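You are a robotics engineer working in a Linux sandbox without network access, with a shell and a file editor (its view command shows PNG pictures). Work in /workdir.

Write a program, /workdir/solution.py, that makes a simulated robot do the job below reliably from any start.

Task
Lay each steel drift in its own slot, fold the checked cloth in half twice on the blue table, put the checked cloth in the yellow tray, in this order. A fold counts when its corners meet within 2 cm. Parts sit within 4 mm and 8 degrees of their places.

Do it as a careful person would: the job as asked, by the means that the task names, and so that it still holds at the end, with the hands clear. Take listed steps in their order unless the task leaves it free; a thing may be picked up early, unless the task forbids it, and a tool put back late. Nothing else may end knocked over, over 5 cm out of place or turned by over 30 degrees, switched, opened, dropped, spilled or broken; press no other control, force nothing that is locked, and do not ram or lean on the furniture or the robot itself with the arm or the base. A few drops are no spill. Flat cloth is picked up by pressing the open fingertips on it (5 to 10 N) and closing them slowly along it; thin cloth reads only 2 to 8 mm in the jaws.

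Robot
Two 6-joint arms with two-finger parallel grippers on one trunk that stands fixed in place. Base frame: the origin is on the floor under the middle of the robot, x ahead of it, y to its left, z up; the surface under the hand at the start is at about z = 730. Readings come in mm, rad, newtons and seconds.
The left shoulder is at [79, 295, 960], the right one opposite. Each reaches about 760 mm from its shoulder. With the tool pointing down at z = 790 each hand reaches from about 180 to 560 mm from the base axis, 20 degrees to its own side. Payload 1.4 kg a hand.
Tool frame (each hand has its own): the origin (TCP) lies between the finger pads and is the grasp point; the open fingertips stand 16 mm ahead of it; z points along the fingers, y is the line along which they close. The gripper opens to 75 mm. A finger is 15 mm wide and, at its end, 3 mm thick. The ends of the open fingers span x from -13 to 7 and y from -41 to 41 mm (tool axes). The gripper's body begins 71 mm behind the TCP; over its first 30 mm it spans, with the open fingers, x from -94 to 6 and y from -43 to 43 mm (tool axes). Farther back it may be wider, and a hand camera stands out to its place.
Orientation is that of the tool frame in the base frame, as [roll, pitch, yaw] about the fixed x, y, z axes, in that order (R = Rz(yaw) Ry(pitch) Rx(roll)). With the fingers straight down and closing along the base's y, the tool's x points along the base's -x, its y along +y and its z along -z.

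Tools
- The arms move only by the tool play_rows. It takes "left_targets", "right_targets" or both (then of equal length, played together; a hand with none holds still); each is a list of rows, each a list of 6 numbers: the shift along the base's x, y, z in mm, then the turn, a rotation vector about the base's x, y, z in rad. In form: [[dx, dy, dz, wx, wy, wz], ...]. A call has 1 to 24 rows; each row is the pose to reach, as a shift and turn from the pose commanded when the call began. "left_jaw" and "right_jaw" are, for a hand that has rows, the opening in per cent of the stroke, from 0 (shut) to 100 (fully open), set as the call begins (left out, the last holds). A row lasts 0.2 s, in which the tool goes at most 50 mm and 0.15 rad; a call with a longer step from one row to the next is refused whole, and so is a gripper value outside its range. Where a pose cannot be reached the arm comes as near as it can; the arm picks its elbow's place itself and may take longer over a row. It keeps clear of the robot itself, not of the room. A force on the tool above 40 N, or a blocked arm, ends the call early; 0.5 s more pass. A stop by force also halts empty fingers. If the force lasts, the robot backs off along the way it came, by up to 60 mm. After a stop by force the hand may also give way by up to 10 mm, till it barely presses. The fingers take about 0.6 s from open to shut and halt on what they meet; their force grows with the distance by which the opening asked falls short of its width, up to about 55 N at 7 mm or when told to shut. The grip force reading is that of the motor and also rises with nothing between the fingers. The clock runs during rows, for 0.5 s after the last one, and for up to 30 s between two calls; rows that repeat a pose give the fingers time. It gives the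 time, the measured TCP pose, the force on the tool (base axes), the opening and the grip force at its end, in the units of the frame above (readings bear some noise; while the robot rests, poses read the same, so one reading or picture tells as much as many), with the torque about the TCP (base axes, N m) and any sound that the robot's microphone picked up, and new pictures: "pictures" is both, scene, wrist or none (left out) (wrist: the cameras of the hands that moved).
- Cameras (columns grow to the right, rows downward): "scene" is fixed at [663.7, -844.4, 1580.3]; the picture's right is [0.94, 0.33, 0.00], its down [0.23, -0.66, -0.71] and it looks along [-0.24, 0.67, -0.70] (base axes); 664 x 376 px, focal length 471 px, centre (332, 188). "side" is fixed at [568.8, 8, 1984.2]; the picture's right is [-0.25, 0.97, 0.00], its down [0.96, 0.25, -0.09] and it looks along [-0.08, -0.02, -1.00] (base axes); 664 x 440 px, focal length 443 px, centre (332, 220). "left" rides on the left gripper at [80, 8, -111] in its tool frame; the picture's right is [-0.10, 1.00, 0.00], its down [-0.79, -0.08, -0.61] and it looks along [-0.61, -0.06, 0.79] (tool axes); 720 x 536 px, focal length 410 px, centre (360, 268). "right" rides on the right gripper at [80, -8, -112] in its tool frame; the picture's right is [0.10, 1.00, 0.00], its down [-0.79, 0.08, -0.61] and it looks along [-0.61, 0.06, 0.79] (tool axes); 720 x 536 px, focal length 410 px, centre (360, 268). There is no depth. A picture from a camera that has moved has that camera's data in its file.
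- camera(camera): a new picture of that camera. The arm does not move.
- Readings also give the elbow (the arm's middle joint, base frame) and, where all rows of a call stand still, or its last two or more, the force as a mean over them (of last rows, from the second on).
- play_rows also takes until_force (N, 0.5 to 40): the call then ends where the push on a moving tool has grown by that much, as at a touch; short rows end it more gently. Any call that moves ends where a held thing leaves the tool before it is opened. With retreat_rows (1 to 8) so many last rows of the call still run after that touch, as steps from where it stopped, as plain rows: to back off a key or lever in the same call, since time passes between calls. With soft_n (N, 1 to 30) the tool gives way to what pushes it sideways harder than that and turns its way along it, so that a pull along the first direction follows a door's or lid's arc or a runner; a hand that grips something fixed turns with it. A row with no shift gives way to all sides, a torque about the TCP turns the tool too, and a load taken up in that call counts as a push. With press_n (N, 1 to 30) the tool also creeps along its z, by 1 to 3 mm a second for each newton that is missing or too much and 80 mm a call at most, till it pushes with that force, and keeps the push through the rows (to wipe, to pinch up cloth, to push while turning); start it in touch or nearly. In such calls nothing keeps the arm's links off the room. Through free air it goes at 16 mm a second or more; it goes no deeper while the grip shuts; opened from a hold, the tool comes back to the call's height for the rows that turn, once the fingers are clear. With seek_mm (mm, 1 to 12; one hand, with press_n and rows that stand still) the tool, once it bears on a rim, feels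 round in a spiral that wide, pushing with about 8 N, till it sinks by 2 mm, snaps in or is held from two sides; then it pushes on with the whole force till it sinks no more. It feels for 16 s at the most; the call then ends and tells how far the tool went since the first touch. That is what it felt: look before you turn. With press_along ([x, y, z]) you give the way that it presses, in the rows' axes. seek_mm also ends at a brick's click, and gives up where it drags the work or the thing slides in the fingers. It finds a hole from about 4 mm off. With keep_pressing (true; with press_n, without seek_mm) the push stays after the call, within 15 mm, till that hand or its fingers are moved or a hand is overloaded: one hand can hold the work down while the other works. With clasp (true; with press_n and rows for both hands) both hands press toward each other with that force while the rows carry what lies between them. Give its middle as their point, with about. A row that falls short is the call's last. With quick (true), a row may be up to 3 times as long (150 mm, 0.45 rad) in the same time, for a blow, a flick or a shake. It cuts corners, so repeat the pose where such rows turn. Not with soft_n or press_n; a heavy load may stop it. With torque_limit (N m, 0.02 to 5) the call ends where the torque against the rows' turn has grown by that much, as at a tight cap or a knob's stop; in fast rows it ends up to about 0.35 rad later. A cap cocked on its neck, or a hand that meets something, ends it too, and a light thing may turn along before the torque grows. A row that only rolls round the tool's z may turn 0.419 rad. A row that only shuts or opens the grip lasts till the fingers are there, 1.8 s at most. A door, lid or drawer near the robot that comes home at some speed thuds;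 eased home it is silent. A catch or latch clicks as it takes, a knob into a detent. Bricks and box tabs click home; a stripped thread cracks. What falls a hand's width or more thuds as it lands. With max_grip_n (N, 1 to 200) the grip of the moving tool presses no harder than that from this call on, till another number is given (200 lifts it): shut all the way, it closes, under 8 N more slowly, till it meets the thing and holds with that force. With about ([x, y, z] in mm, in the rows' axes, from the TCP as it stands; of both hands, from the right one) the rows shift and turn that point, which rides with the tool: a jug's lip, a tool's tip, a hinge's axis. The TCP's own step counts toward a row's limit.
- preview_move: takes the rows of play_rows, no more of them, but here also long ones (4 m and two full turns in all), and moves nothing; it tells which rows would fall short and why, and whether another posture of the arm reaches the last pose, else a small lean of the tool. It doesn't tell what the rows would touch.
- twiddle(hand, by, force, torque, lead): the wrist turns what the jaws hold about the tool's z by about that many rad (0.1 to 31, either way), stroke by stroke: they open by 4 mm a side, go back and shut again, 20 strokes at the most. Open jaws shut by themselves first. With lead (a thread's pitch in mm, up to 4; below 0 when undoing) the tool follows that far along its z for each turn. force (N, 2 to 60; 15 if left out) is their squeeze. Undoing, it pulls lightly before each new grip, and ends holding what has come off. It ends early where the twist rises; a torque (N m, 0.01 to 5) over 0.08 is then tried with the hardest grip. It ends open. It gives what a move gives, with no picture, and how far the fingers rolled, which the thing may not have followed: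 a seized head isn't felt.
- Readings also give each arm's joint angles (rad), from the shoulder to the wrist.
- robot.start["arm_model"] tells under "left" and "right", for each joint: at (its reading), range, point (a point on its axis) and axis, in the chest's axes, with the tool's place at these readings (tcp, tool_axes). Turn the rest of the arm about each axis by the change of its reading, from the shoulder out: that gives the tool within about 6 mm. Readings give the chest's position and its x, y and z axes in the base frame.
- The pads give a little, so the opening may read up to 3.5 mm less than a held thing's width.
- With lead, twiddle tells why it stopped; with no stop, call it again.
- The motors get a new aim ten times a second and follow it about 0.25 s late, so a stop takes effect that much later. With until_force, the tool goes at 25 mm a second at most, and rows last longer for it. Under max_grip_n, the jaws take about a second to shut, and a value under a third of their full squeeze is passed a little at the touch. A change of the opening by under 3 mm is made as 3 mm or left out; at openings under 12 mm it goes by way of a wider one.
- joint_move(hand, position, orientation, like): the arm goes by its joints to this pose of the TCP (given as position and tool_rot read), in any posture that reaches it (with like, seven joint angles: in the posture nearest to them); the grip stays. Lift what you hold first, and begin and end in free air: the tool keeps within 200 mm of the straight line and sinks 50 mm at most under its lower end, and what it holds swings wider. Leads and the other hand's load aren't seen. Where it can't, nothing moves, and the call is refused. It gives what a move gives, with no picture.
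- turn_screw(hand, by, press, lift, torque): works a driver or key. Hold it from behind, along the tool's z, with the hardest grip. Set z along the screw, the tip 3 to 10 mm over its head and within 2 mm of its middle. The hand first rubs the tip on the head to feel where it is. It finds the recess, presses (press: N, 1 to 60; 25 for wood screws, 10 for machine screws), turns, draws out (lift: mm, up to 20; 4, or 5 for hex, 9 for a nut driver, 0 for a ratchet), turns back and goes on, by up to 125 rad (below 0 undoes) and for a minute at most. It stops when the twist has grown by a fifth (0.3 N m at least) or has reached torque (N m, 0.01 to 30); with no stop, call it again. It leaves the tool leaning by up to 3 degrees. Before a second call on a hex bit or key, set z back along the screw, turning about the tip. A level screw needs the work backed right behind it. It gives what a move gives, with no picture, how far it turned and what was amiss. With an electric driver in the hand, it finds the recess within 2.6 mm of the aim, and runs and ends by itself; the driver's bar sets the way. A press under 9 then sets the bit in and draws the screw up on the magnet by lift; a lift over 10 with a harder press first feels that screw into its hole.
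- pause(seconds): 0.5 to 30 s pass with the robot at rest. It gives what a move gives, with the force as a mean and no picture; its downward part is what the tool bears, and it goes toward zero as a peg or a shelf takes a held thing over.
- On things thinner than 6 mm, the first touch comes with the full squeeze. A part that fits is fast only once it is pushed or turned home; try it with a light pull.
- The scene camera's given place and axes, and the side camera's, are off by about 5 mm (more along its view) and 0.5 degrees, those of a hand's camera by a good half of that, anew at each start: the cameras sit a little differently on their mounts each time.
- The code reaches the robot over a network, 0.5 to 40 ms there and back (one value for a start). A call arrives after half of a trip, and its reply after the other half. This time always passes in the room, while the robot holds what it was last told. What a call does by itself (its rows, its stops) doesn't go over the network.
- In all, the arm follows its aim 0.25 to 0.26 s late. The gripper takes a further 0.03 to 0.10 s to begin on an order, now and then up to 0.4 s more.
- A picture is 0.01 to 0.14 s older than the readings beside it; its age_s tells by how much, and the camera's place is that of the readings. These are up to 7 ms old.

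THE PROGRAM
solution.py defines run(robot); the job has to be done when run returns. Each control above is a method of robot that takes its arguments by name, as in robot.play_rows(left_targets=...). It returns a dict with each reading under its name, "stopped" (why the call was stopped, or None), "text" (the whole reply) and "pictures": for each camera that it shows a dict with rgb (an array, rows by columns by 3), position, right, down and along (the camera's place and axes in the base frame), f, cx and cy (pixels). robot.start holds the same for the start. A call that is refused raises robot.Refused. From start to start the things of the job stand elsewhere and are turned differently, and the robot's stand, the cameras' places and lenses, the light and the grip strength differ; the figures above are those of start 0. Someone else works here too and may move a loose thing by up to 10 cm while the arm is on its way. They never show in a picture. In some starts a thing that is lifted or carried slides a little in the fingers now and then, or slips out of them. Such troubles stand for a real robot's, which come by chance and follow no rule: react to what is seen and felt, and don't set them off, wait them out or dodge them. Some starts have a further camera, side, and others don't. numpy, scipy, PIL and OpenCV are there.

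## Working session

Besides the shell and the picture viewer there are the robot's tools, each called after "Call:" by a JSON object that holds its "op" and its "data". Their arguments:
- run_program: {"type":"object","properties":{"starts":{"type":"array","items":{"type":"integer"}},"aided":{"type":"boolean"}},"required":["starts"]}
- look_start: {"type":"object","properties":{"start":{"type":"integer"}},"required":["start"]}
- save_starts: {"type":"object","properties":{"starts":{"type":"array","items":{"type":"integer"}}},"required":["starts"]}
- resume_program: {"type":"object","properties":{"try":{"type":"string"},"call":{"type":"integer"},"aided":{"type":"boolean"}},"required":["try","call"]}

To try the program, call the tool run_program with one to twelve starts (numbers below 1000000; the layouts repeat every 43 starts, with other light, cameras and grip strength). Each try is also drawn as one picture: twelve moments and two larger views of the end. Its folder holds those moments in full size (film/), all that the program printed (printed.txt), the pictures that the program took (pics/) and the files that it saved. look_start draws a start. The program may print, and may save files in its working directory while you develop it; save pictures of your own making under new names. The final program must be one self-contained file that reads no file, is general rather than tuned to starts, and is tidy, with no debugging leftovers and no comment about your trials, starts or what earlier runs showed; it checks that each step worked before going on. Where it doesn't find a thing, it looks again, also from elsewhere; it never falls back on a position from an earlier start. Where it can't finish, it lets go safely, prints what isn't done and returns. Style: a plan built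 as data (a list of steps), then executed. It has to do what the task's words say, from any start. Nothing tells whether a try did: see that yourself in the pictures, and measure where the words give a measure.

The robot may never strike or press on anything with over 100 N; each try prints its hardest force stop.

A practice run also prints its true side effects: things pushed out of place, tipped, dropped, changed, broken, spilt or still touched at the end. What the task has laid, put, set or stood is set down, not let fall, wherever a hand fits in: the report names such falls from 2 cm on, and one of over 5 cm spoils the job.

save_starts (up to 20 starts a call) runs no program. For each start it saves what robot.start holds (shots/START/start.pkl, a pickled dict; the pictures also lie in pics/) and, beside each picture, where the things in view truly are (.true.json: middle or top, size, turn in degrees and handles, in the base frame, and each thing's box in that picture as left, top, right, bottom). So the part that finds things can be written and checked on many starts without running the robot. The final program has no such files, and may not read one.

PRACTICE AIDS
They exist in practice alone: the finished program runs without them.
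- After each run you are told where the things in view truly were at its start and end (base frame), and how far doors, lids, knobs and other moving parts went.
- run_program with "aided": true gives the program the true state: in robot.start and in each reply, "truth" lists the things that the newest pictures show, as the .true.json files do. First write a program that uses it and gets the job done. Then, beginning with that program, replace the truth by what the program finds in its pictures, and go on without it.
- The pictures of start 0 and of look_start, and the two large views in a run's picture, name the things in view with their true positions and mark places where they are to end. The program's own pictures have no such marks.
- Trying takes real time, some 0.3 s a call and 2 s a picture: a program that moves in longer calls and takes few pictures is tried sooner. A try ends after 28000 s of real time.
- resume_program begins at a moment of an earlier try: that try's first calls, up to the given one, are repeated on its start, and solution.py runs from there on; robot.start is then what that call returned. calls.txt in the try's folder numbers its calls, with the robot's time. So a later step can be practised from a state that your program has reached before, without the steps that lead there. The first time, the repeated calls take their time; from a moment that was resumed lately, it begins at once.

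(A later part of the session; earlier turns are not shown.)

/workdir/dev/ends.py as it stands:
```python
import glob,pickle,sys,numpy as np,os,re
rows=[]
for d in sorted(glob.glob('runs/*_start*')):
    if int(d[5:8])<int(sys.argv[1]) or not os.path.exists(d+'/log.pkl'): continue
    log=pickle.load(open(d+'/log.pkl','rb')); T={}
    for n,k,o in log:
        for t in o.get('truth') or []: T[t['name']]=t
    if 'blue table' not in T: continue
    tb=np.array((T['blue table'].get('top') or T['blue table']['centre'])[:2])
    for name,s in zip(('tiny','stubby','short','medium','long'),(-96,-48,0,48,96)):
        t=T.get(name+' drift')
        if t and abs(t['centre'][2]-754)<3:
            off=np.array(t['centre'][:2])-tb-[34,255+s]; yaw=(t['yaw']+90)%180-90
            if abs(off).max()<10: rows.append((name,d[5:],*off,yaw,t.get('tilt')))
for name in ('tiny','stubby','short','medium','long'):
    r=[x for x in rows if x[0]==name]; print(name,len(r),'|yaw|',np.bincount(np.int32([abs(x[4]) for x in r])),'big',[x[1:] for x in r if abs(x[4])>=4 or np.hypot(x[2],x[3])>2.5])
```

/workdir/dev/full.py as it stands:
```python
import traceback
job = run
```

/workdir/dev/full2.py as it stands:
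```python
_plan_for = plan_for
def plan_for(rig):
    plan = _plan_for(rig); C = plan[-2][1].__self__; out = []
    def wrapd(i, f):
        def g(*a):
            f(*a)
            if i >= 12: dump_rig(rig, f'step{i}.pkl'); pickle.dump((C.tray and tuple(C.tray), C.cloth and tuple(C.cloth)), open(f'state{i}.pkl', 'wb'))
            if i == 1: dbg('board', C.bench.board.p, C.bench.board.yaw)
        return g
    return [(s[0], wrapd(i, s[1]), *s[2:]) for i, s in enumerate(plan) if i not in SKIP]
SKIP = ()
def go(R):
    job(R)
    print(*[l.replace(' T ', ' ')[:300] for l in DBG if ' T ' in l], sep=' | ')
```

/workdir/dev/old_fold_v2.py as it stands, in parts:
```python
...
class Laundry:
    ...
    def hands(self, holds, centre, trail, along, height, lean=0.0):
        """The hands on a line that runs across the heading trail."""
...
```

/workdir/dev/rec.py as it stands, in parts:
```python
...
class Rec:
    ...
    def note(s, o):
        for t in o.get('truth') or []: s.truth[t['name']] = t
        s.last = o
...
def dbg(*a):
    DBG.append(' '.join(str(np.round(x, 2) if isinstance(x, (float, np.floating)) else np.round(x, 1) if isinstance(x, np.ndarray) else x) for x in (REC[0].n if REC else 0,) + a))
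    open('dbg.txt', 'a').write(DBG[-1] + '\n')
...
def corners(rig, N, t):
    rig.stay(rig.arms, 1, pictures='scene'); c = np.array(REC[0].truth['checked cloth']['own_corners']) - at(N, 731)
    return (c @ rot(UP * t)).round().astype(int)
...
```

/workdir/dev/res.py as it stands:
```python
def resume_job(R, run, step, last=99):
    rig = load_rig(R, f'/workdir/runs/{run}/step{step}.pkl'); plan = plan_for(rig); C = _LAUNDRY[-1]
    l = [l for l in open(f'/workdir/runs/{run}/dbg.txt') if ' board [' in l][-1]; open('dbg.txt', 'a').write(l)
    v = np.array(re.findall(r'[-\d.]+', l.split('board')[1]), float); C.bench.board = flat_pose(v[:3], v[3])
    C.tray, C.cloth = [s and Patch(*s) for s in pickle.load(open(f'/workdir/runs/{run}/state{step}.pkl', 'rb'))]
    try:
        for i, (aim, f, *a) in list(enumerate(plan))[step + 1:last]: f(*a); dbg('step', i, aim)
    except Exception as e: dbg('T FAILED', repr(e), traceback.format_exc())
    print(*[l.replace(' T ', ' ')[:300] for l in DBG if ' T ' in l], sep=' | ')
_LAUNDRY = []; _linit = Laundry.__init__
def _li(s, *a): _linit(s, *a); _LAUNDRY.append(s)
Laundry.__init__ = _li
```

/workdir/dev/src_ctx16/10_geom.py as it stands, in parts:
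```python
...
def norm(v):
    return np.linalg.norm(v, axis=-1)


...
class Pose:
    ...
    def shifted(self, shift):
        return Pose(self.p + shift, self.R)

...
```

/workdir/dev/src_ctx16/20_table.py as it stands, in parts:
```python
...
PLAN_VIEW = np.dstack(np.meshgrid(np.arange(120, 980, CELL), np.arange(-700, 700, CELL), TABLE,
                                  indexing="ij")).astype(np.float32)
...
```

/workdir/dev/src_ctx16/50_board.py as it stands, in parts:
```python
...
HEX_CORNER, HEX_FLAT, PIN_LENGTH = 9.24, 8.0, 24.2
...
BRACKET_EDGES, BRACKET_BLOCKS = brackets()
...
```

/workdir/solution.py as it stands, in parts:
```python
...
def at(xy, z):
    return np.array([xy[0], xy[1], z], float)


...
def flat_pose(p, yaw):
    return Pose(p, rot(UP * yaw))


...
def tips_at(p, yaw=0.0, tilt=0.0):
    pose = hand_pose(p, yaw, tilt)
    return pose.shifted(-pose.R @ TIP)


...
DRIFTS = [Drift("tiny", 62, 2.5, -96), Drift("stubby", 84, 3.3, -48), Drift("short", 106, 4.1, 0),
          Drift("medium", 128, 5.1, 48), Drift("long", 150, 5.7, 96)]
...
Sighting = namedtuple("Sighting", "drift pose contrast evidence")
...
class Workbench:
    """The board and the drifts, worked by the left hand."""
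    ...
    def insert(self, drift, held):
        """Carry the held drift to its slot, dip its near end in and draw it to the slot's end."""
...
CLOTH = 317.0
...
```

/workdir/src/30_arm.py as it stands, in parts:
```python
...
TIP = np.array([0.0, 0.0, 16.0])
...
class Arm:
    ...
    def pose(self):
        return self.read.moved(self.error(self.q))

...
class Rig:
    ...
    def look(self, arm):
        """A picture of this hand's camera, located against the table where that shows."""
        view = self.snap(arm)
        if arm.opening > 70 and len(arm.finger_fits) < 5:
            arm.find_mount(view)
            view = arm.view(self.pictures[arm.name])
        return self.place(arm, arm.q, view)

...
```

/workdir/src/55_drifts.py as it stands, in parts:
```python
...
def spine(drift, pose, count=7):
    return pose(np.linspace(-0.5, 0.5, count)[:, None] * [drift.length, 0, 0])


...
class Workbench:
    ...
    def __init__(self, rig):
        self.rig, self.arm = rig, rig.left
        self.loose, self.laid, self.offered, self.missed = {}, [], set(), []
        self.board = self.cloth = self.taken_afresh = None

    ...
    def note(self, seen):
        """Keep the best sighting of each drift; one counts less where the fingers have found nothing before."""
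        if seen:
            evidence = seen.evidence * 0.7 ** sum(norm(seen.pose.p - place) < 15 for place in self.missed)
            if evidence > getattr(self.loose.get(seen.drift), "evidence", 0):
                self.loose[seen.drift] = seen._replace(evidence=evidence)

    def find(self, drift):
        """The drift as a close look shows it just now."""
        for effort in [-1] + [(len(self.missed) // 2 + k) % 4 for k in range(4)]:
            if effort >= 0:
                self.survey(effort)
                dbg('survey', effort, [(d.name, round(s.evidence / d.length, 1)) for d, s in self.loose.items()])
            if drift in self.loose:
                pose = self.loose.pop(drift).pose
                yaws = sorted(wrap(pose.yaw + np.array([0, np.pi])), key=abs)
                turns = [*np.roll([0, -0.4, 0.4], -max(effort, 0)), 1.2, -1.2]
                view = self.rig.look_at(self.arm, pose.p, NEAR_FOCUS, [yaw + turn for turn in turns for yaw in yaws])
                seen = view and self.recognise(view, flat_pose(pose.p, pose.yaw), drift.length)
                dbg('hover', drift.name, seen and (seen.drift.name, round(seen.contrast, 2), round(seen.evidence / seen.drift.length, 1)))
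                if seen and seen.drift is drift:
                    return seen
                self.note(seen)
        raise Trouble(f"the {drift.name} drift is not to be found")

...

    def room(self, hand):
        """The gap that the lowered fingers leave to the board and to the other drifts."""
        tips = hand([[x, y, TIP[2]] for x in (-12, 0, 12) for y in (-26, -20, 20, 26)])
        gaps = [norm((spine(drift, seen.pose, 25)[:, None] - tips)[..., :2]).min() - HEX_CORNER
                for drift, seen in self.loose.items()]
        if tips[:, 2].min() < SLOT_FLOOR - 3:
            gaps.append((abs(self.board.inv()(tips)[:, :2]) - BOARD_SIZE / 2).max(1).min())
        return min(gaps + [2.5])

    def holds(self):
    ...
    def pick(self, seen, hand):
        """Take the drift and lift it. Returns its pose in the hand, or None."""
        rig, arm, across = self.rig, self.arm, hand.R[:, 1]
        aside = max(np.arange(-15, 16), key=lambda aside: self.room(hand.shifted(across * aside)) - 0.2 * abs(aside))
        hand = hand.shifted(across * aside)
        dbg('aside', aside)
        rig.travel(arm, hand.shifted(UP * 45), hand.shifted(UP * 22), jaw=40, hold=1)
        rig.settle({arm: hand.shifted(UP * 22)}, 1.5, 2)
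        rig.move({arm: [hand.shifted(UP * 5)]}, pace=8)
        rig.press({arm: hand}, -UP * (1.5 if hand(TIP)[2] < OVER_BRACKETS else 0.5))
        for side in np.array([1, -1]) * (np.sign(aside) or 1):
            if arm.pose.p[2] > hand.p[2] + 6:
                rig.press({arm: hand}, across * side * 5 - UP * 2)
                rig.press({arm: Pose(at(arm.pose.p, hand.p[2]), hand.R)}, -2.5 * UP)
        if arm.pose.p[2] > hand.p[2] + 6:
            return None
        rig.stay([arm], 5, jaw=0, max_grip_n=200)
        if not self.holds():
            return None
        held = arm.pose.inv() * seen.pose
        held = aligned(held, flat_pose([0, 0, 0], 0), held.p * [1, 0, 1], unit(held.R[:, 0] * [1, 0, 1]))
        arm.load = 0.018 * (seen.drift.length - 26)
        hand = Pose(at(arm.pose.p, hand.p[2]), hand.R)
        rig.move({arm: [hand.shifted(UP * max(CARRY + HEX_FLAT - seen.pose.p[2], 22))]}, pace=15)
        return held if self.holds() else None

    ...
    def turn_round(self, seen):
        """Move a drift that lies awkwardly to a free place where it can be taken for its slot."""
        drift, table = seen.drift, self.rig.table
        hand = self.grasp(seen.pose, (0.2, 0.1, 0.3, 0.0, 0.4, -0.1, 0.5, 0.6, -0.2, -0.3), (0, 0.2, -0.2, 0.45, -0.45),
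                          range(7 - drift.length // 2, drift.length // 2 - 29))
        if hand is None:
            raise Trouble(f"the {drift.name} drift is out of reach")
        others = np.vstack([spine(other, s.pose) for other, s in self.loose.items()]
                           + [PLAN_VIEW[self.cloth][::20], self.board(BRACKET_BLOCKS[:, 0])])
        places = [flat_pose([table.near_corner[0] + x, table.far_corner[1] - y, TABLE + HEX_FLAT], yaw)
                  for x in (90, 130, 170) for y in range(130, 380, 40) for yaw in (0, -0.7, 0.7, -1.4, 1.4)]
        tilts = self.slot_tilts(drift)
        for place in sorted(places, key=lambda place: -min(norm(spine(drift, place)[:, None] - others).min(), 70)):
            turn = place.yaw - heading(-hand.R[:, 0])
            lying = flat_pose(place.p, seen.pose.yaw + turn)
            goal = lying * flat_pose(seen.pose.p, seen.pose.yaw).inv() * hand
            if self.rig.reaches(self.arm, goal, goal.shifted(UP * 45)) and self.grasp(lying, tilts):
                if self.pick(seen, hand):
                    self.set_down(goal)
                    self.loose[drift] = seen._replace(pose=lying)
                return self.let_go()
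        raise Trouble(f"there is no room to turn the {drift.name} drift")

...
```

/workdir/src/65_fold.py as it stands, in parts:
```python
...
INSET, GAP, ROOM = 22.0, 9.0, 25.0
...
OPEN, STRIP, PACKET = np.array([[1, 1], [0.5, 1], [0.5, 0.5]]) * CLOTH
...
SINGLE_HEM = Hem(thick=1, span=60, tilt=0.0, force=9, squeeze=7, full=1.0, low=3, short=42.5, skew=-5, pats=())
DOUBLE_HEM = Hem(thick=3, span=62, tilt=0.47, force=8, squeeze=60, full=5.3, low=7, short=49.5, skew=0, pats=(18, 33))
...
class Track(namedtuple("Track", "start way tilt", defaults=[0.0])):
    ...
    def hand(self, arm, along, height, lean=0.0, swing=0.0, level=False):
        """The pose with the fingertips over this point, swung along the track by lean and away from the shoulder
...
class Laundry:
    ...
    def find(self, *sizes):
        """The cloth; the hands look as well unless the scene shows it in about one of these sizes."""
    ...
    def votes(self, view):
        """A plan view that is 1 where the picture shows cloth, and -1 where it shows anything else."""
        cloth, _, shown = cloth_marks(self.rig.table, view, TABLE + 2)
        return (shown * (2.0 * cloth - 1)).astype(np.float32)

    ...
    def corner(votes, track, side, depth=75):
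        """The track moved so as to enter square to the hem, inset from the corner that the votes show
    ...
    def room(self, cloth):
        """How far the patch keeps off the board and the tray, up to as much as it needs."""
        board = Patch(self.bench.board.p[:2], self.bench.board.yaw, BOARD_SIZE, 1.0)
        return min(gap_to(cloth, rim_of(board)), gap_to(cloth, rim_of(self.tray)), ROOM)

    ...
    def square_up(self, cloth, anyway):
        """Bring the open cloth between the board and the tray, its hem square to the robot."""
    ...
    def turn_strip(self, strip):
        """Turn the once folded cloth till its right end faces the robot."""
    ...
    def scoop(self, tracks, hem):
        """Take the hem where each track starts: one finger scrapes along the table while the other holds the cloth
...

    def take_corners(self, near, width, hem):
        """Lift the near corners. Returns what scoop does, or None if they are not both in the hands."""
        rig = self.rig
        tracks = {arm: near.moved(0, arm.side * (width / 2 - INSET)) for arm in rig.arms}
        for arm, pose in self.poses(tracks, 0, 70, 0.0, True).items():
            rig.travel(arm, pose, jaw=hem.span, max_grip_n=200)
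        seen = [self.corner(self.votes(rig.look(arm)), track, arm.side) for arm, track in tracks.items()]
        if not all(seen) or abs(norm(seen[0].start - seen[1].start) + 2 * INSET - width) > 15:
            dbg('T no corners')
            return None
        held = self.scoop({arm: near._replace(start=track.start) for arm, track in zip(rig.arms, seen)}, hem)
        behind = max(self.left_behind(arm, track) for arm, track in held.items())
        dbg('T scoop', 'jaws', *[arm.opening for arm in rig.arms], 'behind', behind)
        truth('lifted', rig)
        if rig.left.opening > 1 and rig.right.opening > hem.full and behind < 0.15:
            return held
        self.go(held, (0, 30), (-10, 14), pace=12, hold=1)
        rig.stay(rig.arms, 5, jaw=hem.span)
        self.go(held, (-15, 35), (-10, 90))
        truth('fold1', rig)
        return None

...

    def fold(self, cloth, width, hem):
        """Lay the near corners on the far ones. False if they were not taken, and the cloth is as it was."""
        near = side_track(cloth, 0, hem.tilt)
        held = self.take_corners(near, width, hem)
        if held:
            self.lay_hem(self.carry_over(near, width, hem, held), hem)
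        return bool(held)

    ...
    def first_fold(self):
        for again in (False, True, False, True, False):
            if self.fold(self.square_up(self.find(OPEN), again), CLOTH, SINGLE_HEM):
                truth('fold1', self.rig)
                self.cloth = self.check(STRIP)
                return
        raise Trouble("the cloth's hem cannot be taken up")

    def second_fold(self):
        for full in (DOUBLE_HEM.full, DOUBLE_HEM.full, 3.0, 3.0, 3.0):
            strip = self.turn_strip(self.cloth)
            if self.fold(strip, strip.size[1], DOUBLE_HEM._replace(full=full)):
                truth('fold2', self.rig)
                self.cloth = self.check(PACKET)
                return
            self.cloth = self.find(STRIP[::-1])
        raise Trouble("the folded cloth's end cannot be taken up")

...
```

```bash
cd /workdir && cat src/50_board.py; cat mkfull.sh mkfinal.sh; cat dev/x3.py; python3 dev/lay.py
```

```text
# ---------------------------------------------------------------- finding the board and the drifts

Drift = namedtuple("Drift", "name length pin slot")
DRIFTS = [Drift("tiny", 62, 2.5, -96), Drift("stubby", 84, 3.3, -48), Drift("short", 106, 4.1, 0),
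          Drift("medium", 128, 5.1, 48), Drift("long", 150, 5.7, 96)]
HEX_CORNER, HEX_FLAT, PIN_LENGTH = 9.24, 8.0, 24.2
SLOT_FLOOR, SLOT_DEPTH = TABLE + 16.0, 8.0
BOARD_SIZE = np.array([168.0, 227.0])


def brackets():
    """The edges and the solid blocks of the brackets that form the slots, in the board's frame."""
    edges, blocks = [], []
    for drift in DRIFTS:
        end = drift.length / 2 + 1.4
        plan = np.array([(18, -14), (end + 4, -14), (end + 4, 14), (18, 14),
                         (18, 10), (end, 10), (end, -10), (18, -10)])
        for side in (-1, 1):
            low, high = (np.c_[plan * [side, 1] + [0, drift.slot], np.full(8, z)] for z in (0, SLOT_DEPTH))
            for k in range(8):
                edges += [*pieces(low[k - 1], low[k], 14), *pieces(high[k - 1], high[k], 14), [low[k], high[k]]]
            blocks += [np.vstack([low[k], high[k]]) for k in ([0, 1, 6, 7], [1, 2, 5, 6], [2, 3, 4, 5])]
    return np.array(edges), np.array(blocks)


BRACKET_EDGES, BRACKET_BLOCKS = brackets()


def spot_board(table, scene):
    """The board's rough pose: where a fixed picture best matches the pattern of its brackets."""
    light = sample(scene.log.mean(2), scene.project(PLAN_VIEW + np.float32([0, 0, SLOT_FLOOR + 6 - TABLE])))
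    light = light - blur(light, 4)
    best = (0.0, None)
    for yaw in np.radians(np.arange(-180, 180, 3)):
        pattern = np.zeros((141, 141), np.float32)
        for block in flat_pose([0, 0, 0], yaw)(BRACKET_BLOCKS):
            fill(pattern, block[:, 1::-1] / CELL + 70)
        match = cv2.matchTemplate(light, blur(pattern, 1) - blur(pattern, 4), cv2.TM_CCOEFF_NORMED)
        _, score, _, cell = cv2.minMaxLoc(match * table.top[70:-70, 70:-70])
        if score > best[0]:
            best = (score, flat_pose(at(point_of(np.add(cell, 70)), SLOT_FLOOR), yaw))
    return best


def fit_board(view, board, sigma, hidden=None):
    """Shift and turn the camera till the brackets fit. Returns its pose, the covariance and the contrast."""
    edges, blocks = board(BRACKET_EDGES), board(BRACKET_BLOCKS)

    def outline(x):
        seen = view.seen_from(view.pose.moved(x))
        solid = view.blank()
        for block in seen.project(blocks):
            fill(solid, block)
        segments = seen.project(edges)
        inner, outer = (sample(solid.astype(np.float32), segments.mean(1) + side * normals(segments))
                        for side in (1.8, -1.8))
        use = (abs(inner - outer) > 0.95) & seen.shows(edges, hidden).all(1)
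        use &= norm(segments[:, 1] - segments[:, 0]) > 4
        return edges[use], (inner - outer)[use]

    step, covariance, _, found = fit_edges(view, outline, lambda x, e: view.seen_from(view.pose.moved(x)).project(e),
                                           sigma)
    return view.pose.moved(step), covariance, found.mean() if len(found) > 25 else 0.0


def drift_corners(drift):
    """Rings of six corners along the drift; its x axis points to the pin."""
    half, turn = drift.length / 2, np.arange(6) * np.pi / 3
    rings = [(-half, 0.75), (3 - half, 1), (half - PIN_LENGTH - 6, 1), (half - PIN_LENGTH, 0.65)]
    return np.array([np.c_[np.full(6, x), HEX_CORNER * scale * np.cos(turn), HEX_CORNER * scale * np.sin(turn)]
                     for x, scale in rings])


def drift_edges(drift, eye):
    """The edges of a drift that show from the point eye, given in its own frame."""
    rings, half = drift_corners(drift), drift.length / 2
    outward = np.cross(np.roll(rings[:-1], -1, 1) - rings[:-1], rings[1:] - rings[:-1])
    front = np.vstack([[eye[0] < -half] * 6, ((eye - rings[:-1]) * outward).sum(2) > 0,
                       [eye[0] > half - PIN_LENGTH] * 6])
    edges = [[rings[i, k], rings[i, (k + 1) % 6]] for i in range(4) for k in range(6) if front[i:i + 2, k].any()]
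    for i in range(3):
        for k in range(6):
            if front[i + 1, k] or front[i + 1, k - 1]:
                edges += list(pieces(rings[i, k], rings[i + 1, k], 14))
    turn = np.arctan2(eye[2], eye[1]) + np.arange(-2, 7) * np.pi / 4
    tip = np.c_[np.full(9, half), drift.pin * np.cos(turn), drift.pin * np.sin(turn)]
    for k in (0, 4):
        edges += list(pieces(tip[k] - [PIN_LENGTH - 3, 0, 0], tip[k], 11))
    return np.array(edges + [tip[k:k + 2] for k in range(8 if eye[0] > half else 4)])


def cover(view, drift, pose, mask):
    """Paint a drift's outline into a mask of this picture."""
    rings = drift_corners(drift)
    return fill(mask, view.project(pose(np.vstack([*rings, rings[3] + [PIN_LENGTH, 0, 0]]))))


Sighting = namedtuple("Sighting", "drift pose contrast evidence")


def fit_drift(view, drift, pose, sigma, search=1.0, above=0.0):
    """Fit a drift near this pose, by its edges above a height; sigma is for shifts and turns along its own axes."""
    def placed(x):
        return pose * Pose(x[:3], rot(x[3:]))

    def outline(x):
        edges = drift_edges(drift, placed(x).inv()(view.pose.p))
        edges = edges[(view.shows(placed(x)(edges)) & (placed(x)(edges)[..., 2] > above)).all(1)]
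        return edges, np.zeros(len(edges))

    step, _, edges, found = fit_edges(view, outline, lambda x, e: view.project(placed(x)(e)), sigma, search=search)
    if len(edges) < 10:
        return Sighting(drift, pose, 0.0, 0.0)
    along, half = edges[..., 0].mean(1), drift.length / 2
    parts = [along < 3.5 - half, (along > 3.5 - half) & (along < half - 31), abs(along - half + 27) < 4,
             along > half - 22]
    contrast = np.mean([found[part].mean() for part in parts if part.sum() > 2] or [0.0])
    return Sighting(drift, placed(step), contrast, norm(edges[:, 1] - edges[:, 0]) @ (found - 0.35))


def spot_bars(views, allowed, z, drifts):
    """Places in the plan view where these pictures show long parallel edges, as (pose, length), best first."""
    points = PLAN_VIEW + np.float32([0, 0, z - TABLE])
    flow, count = np.zeros(allowed.shape, np.complex64), np.zeros(allowed.shape, np.float32)
    for view in views:
        ray = points - view.pose.p
        shown = view.shows(points) & (-ray[..., 2] > 0.55 * norm(ray)) & allowed
        shown = cv2.erode(shown.astype(np.uint8), disk(1)) * (ray[..., 2] / norm(ray)) ** 4
        down, right = np.gradient(view.log - blur(view.log, 2.5), axis=(0, 1))
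        uu, uv, vv = (sample(blur((a * b).mean(2), 1.2), view.project(points))
                      for a, b in ((right, right), (right, down), (down, down)))
        u, v = np.moveaxis(np.add(*(np.gradient(view.project(points), axis=k) * 1j ** k for k in (0, 1))), 2, 0)
        slope = 2 * (uu * u * u + 2 * uv * u * v + vv * v * v) / (abs(u) ** 2 + abs(v) ** 2 + 1e-9)
        flow += shown * slope / (abs(slope) + 0.018 ** 2)
        count += shown
    if not count.any():
        return
    cells = np.argwhere(count)[:, ::-1]
    middle, size = (cells.min(0) + cells.max(0)) / 2, int(norm(np.ptp(cells, axis=0))) + 2
    flow /= np.maximum(count, 1e-6)
    cost = np.where(count, 0.2, 0.05)
    for _ in range(20):
        best = (8.0, None, None)
        for yaw in np.radians(np.arange(0, 180, 5)):
            turn = rot(UP * -yaw)[:2, :2]
            back = np.c_[turn, middle - turn @ [size / 2, size / 2]]
            gain = cv2.warpAffine((-(flow * np.exp(-2j * yaw)).real - cost).astype(np.float32), back, (size, size),
                                  flags=cv2.WARP_INVERSE_MAP | cv2.INTER_LINEAR)
            for drift in drifts:
                _, score, _, cell = cv2.minMaxLoc(cv2.boxFilter(gain, -1, (9, int(drift.length / CELL) | 1),
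                                                                normalize=False))
                if score > best[0]:
                    best = (score, flat_pose(at(point_of(back @ [*cell, 1]), z), yaw), drift.length)
        if best[1] is None:
            return
        yield best[1:]
        taken = (abs(best[1].inv()(points)[..., :2]) < [best[2] / 2 + 12, 22]).all(2)
        flow[taken], cost[taken] = 0, 0.6


def identify(view, bar, length, drifts):
    """The drift, and its way round, that fits this bar best; None if none fits."""
    loose = [0.3, 0.01, 0.003] if bar.p[2] < TABLE + HEX_FLAT + 2 else [3, 0.2, 0.08]
    tries = [fit_drift(view, drift, bar * flat_pose([0, 0, 0], turn),
                       [7 + abs(drift.length - length) / 4, 3.5, *loose, 0.04])
             for drift in drifts if abs(drift.length - length) < 50 for turn in (0, np.pi)]
    seen = max(tries, key=lambda sighting: sighting.evidence, default=None)
    return seen if seen and seen.evidence / seen.drift.length > max(0.55, (0.55 - seen.contrast) / 0.15) else None


def resting_poses(drift):
    """How a drift can lie at its slot: flat, with its butt up on a bracket, or with its pin up on one."""
    half, poses = drift.length / 2, []
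    for shift in (0, -3, 3, -13, 13, -24, 24):
        pivot = np.array([half - 30 if shift < 0 else -half, 0, -HEX_FLAT])
        slope = 7 / (drift.length - 30) if shift < 0 else -np.sign(shift) * drift.pin / (drift.length - shift)
        poses.append(Pose(pivot + [shift, 0, 0], rot([0, slope, 0])) * Pose(-pivot, np.eye(3)))
    return poses
#!/bin/bash
# development build: final code with its hooks
cd /workdir; cat src/[1-9]*.py dev/full.py dev/rec.py dev/full2.py $1 > solution.py; python3 -m py_compile solution.py
#!/bin/bash
cd /workdir; cat src/[1-9]*.py | grep -vE '^\s*(dbg|truth)\(' > solution.py; python3 -m py_compile solution.py; grep -nE 'dbg|truth|REC\b|X\[' solution.py; python3 -m pyflakes solution.py 2>/dev/null
SKIP = range(12, 17); SURE = 2.0
import random
_pick = Workbench.pick; _seen_n = {}
def _pick2(s, seen, hand):
    d = seen.drift; k = _seen_n[d.name] = _seen_n.get(d.name, 0) + 1
    if k == 1 and seen.pose.p[2] < 742 and random.random() < 0.45:
        off = random.choice([-1, 1]) * random.uniform(12, max(13, d.length / 2 - (12 if d.length > 70 else 10)))
        off = min(off, d.length / 2 - 28)
        h = hand.shifted(seen.pose.R[:, 0] * off)
        if s.rig.reaches(s.arm, h, h.shifted(UP * 45)):
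            blind = random.random() < 0.4; _BLIND[:] = [blind]
            dbg('T inject', d.name, round(off), 'blind' * blind)
            return _pick(s, seen._replace(pose=seen.pose.shifted(seen.pose.R[:, 0] * off)), h)
    return _pick(s, seen, hand)
Workbench.pick = _pick2
_BLIND = [False]; _ih = Workbench.in_hand
def _ih2(s, view, drift, held, spread):
    seen = _ih(s, view, drift, held, spread)
    if _BLIND[0]:
        _BLIND[0] = False; dbg('would', seen.contrast, (s.arm.pose * held).inv()(seen.pose.p)); return Sighting(drift, s.arm.pose * held, 0.6, 100)
    return seen
Workbench.in_hand = _ih2
_seated = Workbench.seated; _once = set()
def _seated2(s, drift):
    ok = _seated(s, drift)
    if ok and drift not in _once and random.random() < 0.15:
        _once.add(drift); dbg('T unseat', drift.name); s.laid.remove(drift); s.loose[drift] = Sighting(drift, s.slot(drift), 0.7, 200); return False
    return ok
Workbench.seated = _seated2
0 tab [545, -15] cl [494, -94] 8 tr [422, -390] | 1 tab [545, 35] cl [487, -34] 7 tr [429, -353] | 2 tab [595, -15] cl [518, -72] 8 tr [495, -387]
3 tab [545, 35] cl [437, -30] 9 tr [479, -329] | 4 tab [595, 35] cl [516, -30] 11 tr [560, -338] | 5 tab [545, -15] cl [521, -91] 6 tr [504, -377]
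6 tab [545, -15] cl [487, -84] 7 tr [534, -403] | 7 tab [545, 35] cl [450, -38] 3 tr [461, -355] | 8 tab [595, 35] cl [564, -28] 2 tr [587, -342]
9 tab [545, 35] cl [487, -34] 7 tr [568, -346] | 10 tab [595, -15] cl [537, -84] 7 tr [522, -403] | 11 tab [595, 35] cl [548, -40] 8 tr [542, -329]
12 tab [595, -15] cl [603, -86] 4 tr [562, -370] | 13 tab [595, 35] cl [537, -34] 7 tr [587, -355] | 14 tab [495, 35] cl [443, -48] 8 tr [374, -344]
15 tab [595, -65] cl [576, -138] 5 tr [439, -448] | 16 tab [595, 35] cl [506, -25] 10 tr [613, -318] | 17 tab [495, 35] cl [480, -16] 5 tr [390, -348]
18 tab [495, -15] cl [437, -84] 7 tr [510, -387] | 19 tab [495, 35] cl [476, -14] 14 tr [377, -344] | 20 tab [545, 85] cl [487, 15] 7 tr [602, -293]
21 tab [495, 35] cl [437, -34] 7 tr [471, -320] | 22 tab [545, -15] cl [487, -84] 7 tr [464, -406] | 23 tab [545, -65] cl [466, -125] 0 tr [386, -449]
24 tab [545, -15] cl [468, -83] 9 tr [429, -382] | 25 tab [545, -15] cl [494, -92] 8 tr [483, -386] | 26 tab [545, -15] cl [487, -84] 7 tr [488, -407]
27 tab [495, 35] cl [437, -34] 7 tr [396, -344] | 28 tab [545, -15] cl [473, -68] 4 tr [530, -381] | 29 tab [545, -15] cl [470, -66] 6 tr [483, -405]
30 tab [545, -15] cl [487, -84] 7 tr [502, -407] | 31 tab [545, -15] cl [487, -84] 7 tr [557, -367] | 32 tab [595, -65] cl [487, -137] 7 tr [566, -421]
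33 tab [595, 85] cl [588, 33] -1 tr [474, -305] | 34 tab [495, 85] cl [428, 27] 7 tr [400, -293] | 35 tab [545, 85] cl [467, 6] 8 tr [529, -282]
36 tab [595, 35] cl [519, -25] 5 tr [511, -344] | 37 tab [495, 35] cl [404, -37] 8 tr [476, -342] | 38 tab [545, 85] cl [471, 20] 7 tr [444, -292]
39 tab [595, 35] cl [582, -30] 6 tr [592, -336] | 40 tab [595, -15] cl [537, -84] 7 tr [541, -387] | 41 tab [545, -15] cl [487, -84] 7 tr [427, -397]
42 tab [545, 35] cl [467, -45] 7 tr [509, -340] | 
```

```bash
cd /workdir && grep -nE "corner|no corners|cloth|bottom|slide to|T " runs/120_start290/dbg.txt | tail -60 | cut -c1-170
```

```text
62:214 cloth [ 484.9 -132.8] 0.12 [320.7 309.8] 1.01
63:214 slide to [ 527.5 -124.8] 0.0
64:222 cloth [ 524.4 -124.8] -0.0 [317.6 312.4] 1.01
65:225 corner 49.7 [ 5.1 -0.9] -0.06
66:226 corner 100.1 [ 1.2 -3.5] 0.02
67:234 T scoop jaws 3.0 2.4 behind 0.0
70:236 corner 35.37 [-2.9 -6.5] -0.01
71:236 corner 22.36 [-11.5  -6.5] 0.0
72:236 bottom [-7.2 -6.5] -0.03 273.18
74:238 corner 46.68 [0.9 3.5] 0.02
75:238 corner 50.76 [-1.6 -2.5] 0.0
76:238 bottom [-0.4  0.5] -0.01 279.02
78:242 corner 207.43 [-3.4 -4.2] -0.1
79:242 corner 215.97 [-7.8 -0.4] 0.24
80:242 bottom [-5.5 -2.5] -0.02 269.48
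83:248 T fold1 L -4,9,2 R 13,12,8 top 20
84:250 cloth [ 420.9 -125.1] 0.0 [156.1 327.5] 1.01
85:250 step 13 fold the cloth once
86:250 slide to [519. -72.] -1.3
89:260 T fold1 L 7,7,2 R 17,-7,8 top 20
92:264 cloth [502.6 -60. ] 0.39 [322.5 166.8] 1.01
93:267 corner 144.42 [ 13.4 -33.9] -0.01
94:268 corner 149.67 [-0.1 -3.8] 0.0
95:268 T no corners
96:270 cloth [502.6 -60. ] 0.39 [322.7 166.9] 1.01
97:273 corner 165.96 [ 13.4 -37.4] 0.05
98:274 corner 144.1 [-0.2 -2.8] -0.01
99:274 T no corners
100:276 cloth [502.6 -60. ] 0.39 [322.7 167. ] 1.01
101:279 corner 160.42 [ 13.3 -37.4] 0.05
102:280 corner 126.93 [ 0.9 -3.4] 0.0
103:280 T no corners
104:282 cloth [502.7 -60.1] 0.39 [322.7 166.7] 1.01
105:285 corner 163.71 [ 13.3 -37.4] 0.05
106:286 corner 159.95 [ 0.9 -3.4] 0.0
107:286 T no corners
108:288 cloth [502.8 -60.1] 0.39 [322.8 166.7] 1.01
109:291 corner 155.79 [ 12.7 -35.4] 0.02
110:292 corner 159.04 [-0.2 -2.8] -0.01
111:292 T no corners
112:294 cloth [502.9 -60. ] 0.39 [323.  166.8] 1.01
113:294 T FAILED Trouble("the folded cloth's end cannot be taken up") Traceback (most recent call last):
121:    raise Trouble("the folded cloth's end cannot be taken up")
122:<run_path>.Trouble: the folded cloth's end cannot be taken up
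```

```bash
cd /workdir && python3 dev/ends.py 116 | tail -50; cat dev/f3.py | head -40
```

```text
tiny 28 |yaw| [26  1  0  0  0  0  0  1] big [('119_start270', np.float64(1.0), np.float64(2.0), 7.0, 0)]
stubby 26 |yaw| [23  2  1] big []
short 28 |yaw| [23  5] big [('117_start223', np.float64(2.0), np.float64(2.0), 0.0, 31)]
medium 28 |yaw| [25  3] big []
long 28 |yaw| [26  2] big []
import glob,re,sys,numpy as np
for d in sorted(glob.glob('runs/*_start*')):
    if int(d[5:8])<int(sys.argv[1]): continue
    try: L=open(d+'/dbg.txt').read().split('\n')
    except: continue
    out=[]
    for i,l in enumerate(L):
        if re.match(r'\d+ t landed',l):
            cs=[re.match(r'\d+ corner (\S+) \[(.*)\] (\S+)',x) for x in L[i+1:i+3]]
            out.append(' '.join(f"{float(m[1]):4.0f}:{float(m[2].split()[0]):5.1f},{float(m[3]):5.2f}" for m in cs if m))
        m=re.match(r'\d+ T fold2 (.*) XY (\d+) ALL (\d+)',l)
        if m: out.append(m[1]+' XY '+m[2]); break
    if out: print(d[5:].ljust(13),' | '.join(out))
```

```bash
cd /workdir && awk '$1>=140 && $1<=260' runs/120_start295/dbg.txt | cut -c1-200 | head -70
```

```text
142 survey 0 [('long', np.float64(1.5)), ('tiny', np.float64(1.7))]
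144 hover tiny ('tiny', np.float32(0.68), np.float64(1.8))
144 aside 14
148 picked False 30.3
159 survey 0 [('long', np.float64(1.5)), ('tiny', np.float64(1.3))]
161 hover tiny ('tiny', np.float32(0.64), np.float64(1.5))
161 aside 10
165 picked False 32.3
168 step 6 lay the tiny drift if it lies handy
170 hover long ('long', np.float32(0.74), np.float64(1.8))
170 aside 0
178 picked False 32.0
189 survey 0 [('long', np.float64(1.2)), ('tiny', np.float64(1.3))]
191 hover long ('long', np.float32(0.58), np.float64(1.2))
191 aside 15
198 picked False 39.8
213 survey 1 [('long', np.float64(0.8))]
215 hover long ('long', np.float32(0.67), np.float64(1.8))
215 aside 0
221 picked False 29.9
236 survey 1 [('long', np.float64(0.5))]
238 hover long ('long', np.float32(0.68), np.float64(1.8))
238 aside 0
246 picked False 32.0
```

```bash
cd /workdir && cp -r src dev/src_ctx17 && python3 - <<'E'
import re
p='src/55_drifts.py'; s=open(p).read()
def rep(a,b):
    global s
    assert s.count(a)==1,(a,s.count(a)); s=s.replace(a,b)
rep("self.loose, self.laid, self.offered, self.missed = {}, [], set(), []","self.loose, self.last_seen, self.laid, self.offered, self.missed = {}, {}, [], set(), []")
rep('''one counts less where the fingers have found nothing before."""
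        if seen:
            evidence = seen.evidence * 0.7 ** sum(norm(seen.pose.p - place) < 15 for place in self.missed)
            if evidence > getattr(self.loose.get(seen.drift), "evidence", 0):
                self.loose[seen.drift] = seen._replace(evidence=evidence)
''','''a faint one counts less where the fingers have found nothing."""
        if seen:
            misses = sum(norm(seen.pose.p - place) < 15 for place in self.missed) * (seen.contrast < 0.65)
            evidence = seen.evidence * 0.7 ** misses
            if evidence > getattr(self.loose.get(seen.drift), "evidence", 0):
                self.loose[seen.drift], self.last_seen[seen.drift] = seen._replace(evidence=evidence), seen.pose

    def others(self, drift):
        """Points along each of the other loose drifts."""
        return [spine(other, pose, 25) for other, pose in self.last_seen.items() if other not in self.laid + [drift]]
''')
rep('''                if seen and seen.drift is drift:
                    return seen
''','''                if seen and seen.drift is drift:
                    self.last_seen[drift] = seen.pose
                    return seen
''')
rep('''    def room(self, hand):
        """The gap that the lowered fingers leave to the board and to the other drifts."""
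        tips = hand([[x, y, TIP[2]] for x in (-12, 0, 12) for y in (-26, -20, 20, 26)])
        gaps = [norm((spine(drift, seen.pose, 25)[:, None] - tips)[..., :2]).min() - HEX_CORNER
                for drift, seen in self.loose.items()]
''','''    def room(self, drift, hand):
        """The gap that the lowered jaws leave to the board and to the other drifts."""
        tips = hand([[x, y, TIP[2]] for x in (-12, 0, 12) for y in np.linspace(-26, 26, 14)])
        gaps = [norm((points[:, None] - tips)[..., :2]).min() - HEX_CORNER for points in self.others(drift)]
''')
rep('''        aside = max(np.arange(-15, 16), key=lambda aside: self.room(hand.shifted(across * aside)) - 0.2 * abs(aside))
''','''        aside = max(range(-15, 16), key=lambda aside: self.room(seen.drift, hand.shifted(across * aside)) - 0.2 * abs(aside))
''')
rep('''        others = np.vstack([spine(other, s.pose) for other, s in self.loose.items()]
                           + [PLAN_VIEW[self.cloth][::20], self.board(BRACKET_BLOCKS[:, 0])])
''','''        others = np.vstack([*self.others(drift), PLAN_VIEW[self.cloth][::20], self.board(BRACKET_BLOCKS[:, 0])])
''')
open(p,'w').write(s)
p='src/65_fold.py'; s=open(p).read()
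rep('''        seen = [self.corner(self.votes(rig.look(arm)), track, arm.side) for arm, track in tracks.items()]
        if not all(seen) or abs(norm(seen[0].start - seen[1].start) + 2 * INSET - width) > 15:
            dbg('T no corners')
            return None
        held = self.scoop({arm: near._replace(start=track.start) for arm, track in zip(rig.arms, seen)}, hem)
''','''        seen = [self.corner(self.votes(rig.look(arm)), track, arm.side) for arm, track in tracks.items()]
        shifts = [found.start - track.start for found, track in zip(seen, tracks.values()) if found]
        if not all(seen) or abs(norm(seen[0].start - seen[1].start) + 2 * INSET - width) > 15:
            shifts = [shift for shift in sorted(shifts, key=norm)[:1] if norm(shift) < 10] * 2
            dbg('T one corner', shifts)
        if not shifts:
            dbg('T no corners')
            return None
        held = self.scoop({arm: near._replace(start=tracks[arm].start + shift) for arm, shift in zip(rig.arms, shifts)}, hem)
''')
open(p,'w').write(s)
E
grep -n "def norm" -A4 src/10_geom.py; grep -rn "no corners" runs/1[01]*/dbg.txt | cut -d: -f1 | sort | uniq -c
```

```text
30:def norm(v):
31-    return np.linalg.norm(v, axis=-1)
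32-
33-
34-def unit(v):
--
159:def normals(segments):
160-    along = unit(segments[:, 1] - segments[:, 0])
161-    return np.c_[-along[:, 1], along[:, 0]]
162-
163-
      4 runs/108_start141/dbg.txt
```

```bash
cd /workdir && python3 - <<'E'
p='src/55_drifts.py'; s=open(p).read()
def rep(a,b):
    global s
    assert s.count(a)==1,(a,s.count(a)); s=s.replace(a,b)
rep('''    def room(self, drift, hand):
        """The gap that the lowered jaws leave to the board and to the other drifts."""
''','''    def crowding(self, drift, hand):
        """How badly the board and the other drifts are in the way of the lowered jaws."""
''')
rep("        return min(gaps + [2.5])\n","        return sum(min(gap - 2.5, 0) ** 2 for gap in gaps)\n")
rep("aside = max(range(-15, 16), key=lambda aside: self.room(seen.drift, hand.shifted(across * aside)) - 0.2 * abs(aside))",
    "aside = min(range(-15, 16), key=lambda by: self.crowding(seen.drift, hand.shifted(across * by)) + 0.2 * abs(by))")
open(p,'w').write(s)
E
grep -n "\.room(" src/*.py dev/full*.py dev/rec.py dev/x3.py; grep -nE "corner|cloth|T " runs/108_start141/dbg.txt | cut -c1-150 | head -60; grep -h " aside " runs/1[01]*/dbg.txt runs/120*/dbg.txt | awk '{print $3}' | sort -n | uniq -c | tr '\n' ' '
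```

```text
src/65_fold.py:169:        return max(choices, key=lambda choice: self.room(choice) - 0.1 * norm(choice.centre - cloth.centre))
src/65_fold.py:210:            free = self.room(cloth) > self.room(goal) - 15
48:158 cloth [602.2 -86.8] 0.07 [316.8 303.9] 1.01
49:161 corner 158.01 [ 1.7 -9.4] -0.01
50:162 corner 461.79 [ 3.9 15.9] 0.02
51:162 T no corners
52:164 cloth [602.3 -86.8] 0.07 [316.8 303.9] 1.01
53:167 corner 179.86 [ 1.7 -9.4] -0.01
54:168 corner 439.91 [ 3.4 14.9] 0.03
55:168 T no corners
56:170 cloth [602.2 -86.8] 0.07 [316.7 303.6] 1.01
57:173 corner 162.66 [  1.2 -10.4] 0.0
58:174 corner 431.96 [ 4.4 15. ] 0.03
59:174 T no corners
60:176 cloth [602.3 -86.8] 0.07 [316.5 304. ] 1.01
61:179 corner 172.33 [ 1.7 -9.4] -0.01
62:180 corner 436.29 [ 3.4 14.9] 0.03
63:180 T no corners
64:180 T FAILED Trouble("the cloth's hem cannot be taken up") Traceback (most recent call last):
72:    raise Trouble("the cloth's hem cannot be taken up")
73:<run_path>.Trouble: the cloth's hem cannot be taken up
      1 -13       1 -7       2 -2     415 0       1 1       1 2       1 4       4 8       2 10       2 14      29 15 
```

```bash
cd /workdir && python3 - <<'E'
p='src/65_fold.py'; s=open(p).read()
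def rep(a,b):
    global s
    assert s.count(a)==1,(a,s.count(a)); s=s.replace(a,b)
rep('''    def take_corners(self, near, width, hem):
        """Lift the near corners. Returns what scoop does, or None if they are not both in the hands."""
''','''    def take_corners(self, near, width, hem, leeway):
        """Lift the near corners; if only one shows well, it must be within leeway of where it is expected.
        Returns what scoop does, or None if they are not both in the hands."""
''')
rep("if norm(shift) < 10] * 2","if norm(shift) < leeway] * 2")
rep("    def fold(self, cloth, width, hem):","    def fold(self, cloth, width, hem, attempt):")
rep("held = self.take_corners(near, width, hem)","held = self.take_corners(near, width, hem, 5 * attempt)")
rep('''        for again in (False, True, False, True, False):
            if self.fold(self.square_up(self.find(OPEN), again), CLOTH, SINGLE_HEM):
''','''        for attempt in range(5):
            if self.fold(self.square_up(self.find(OPEN), anyway=attempt % 2), CLOTH, SINGLE_HEM, attempt):
''')
rep('''        for full in (DOUBLE_HEM.full, DOUBLE_HEM.full, 3.0, 3.0, 3.0):
            strip = self.turn_strip(self.cloth)
            if self.fold(strip, strip.size[1], DOUBLE_HEM._replace(full=full)):
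''','''        for attempt, hem in enumerate([DOUBLE_HEM] * 3 + [DOUBLE_HEM._replace(full=3.0)] * 3):
            strip = self.turn_strip(self.cloth)
            if self.fold(strip, strip.size[1], hem, attempt):
''')
open(p,'w').write(s)
E
grep -n "fold(\|take_corners\|\.loose" dev/full.py dev/full2.py dev/rec.py dev/res.py; ./mkfinal.sh; awk 'length>125' solution.py | cut -c1-140; python3 - <<'E'
import sys; sys.path.insert(0,'/workdir')
import solution as S, numpy as np, types
b=S.Workbench(types.SimpleNamespace(left=None))
b.board=S.flat_pose([600,250,S.SLOT_FLOOR],0)
L,T=S.DRIFTS[4],S.DRIFTS[0]
pose=S.flat_pose([400,200,738],0.2)
b.note(S.Sighting(L,pose,0.7,250)); b.note(S.Sighting(T,pose*S.flat_pose([10,18.5,0],0),0.6,90))
hand=S.tips_at(S.at(pose.p,730),0.2,0.3); ac=hand.R[:,1]
print(min(range(-15,16),key=lambda by:b.crowding(L,hand.shifted(ac*by))+0.2*abs(by)), ac)
b.last_seen[T]=pose
print(min(range(-15,16),key=lambda by:b.crowding(L,hand.shifted(ac*by))+0.2*abs(by)))
b.last_seen={}
print(min(range(-15,16),key=lambda by:b.crowding(L,hand.shifted(ac*by))+0.2*abs(by)), np.vstack([*b.others(L),np.zeros((2,3))]).shape)
E
```

```text
        points = [[ahead, across, back] for across in (-38, 38) for ahead, back in ((0, 10), (0, -50), (0, -110), (-66, -66))]
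            self.play({arm: [arm.forward(arm.solve(arm.aim, arm.q)[0] + way * WIGGLE)[0]] * 2 + [arm.aim] * 3 for arm in arms})
    """The square that fits the yellow in these pictures best, or None. The scene counts least: furniture may hide the tray."""
-15 [-0.19866933  0.98006658  0.        ]
0
0 (2, 3)
```

```bash
cd /workdir && ./mkfull.sh && tail -5 solution.py && grep -n "^SKIP\|^SURE" solution.py
```

```text
    return [(s[0], wrapd(i, s[1]), *s[2:]) for i, s in enumerate(plan) if i not in SKIP]
SKIP = ()
def go(R):
    job(R)
    print(*[l.replace(' T ', ' ')[:300] for l in DBG if ' T ' in l], sep=' | ')
2030:SKIP = ()
```

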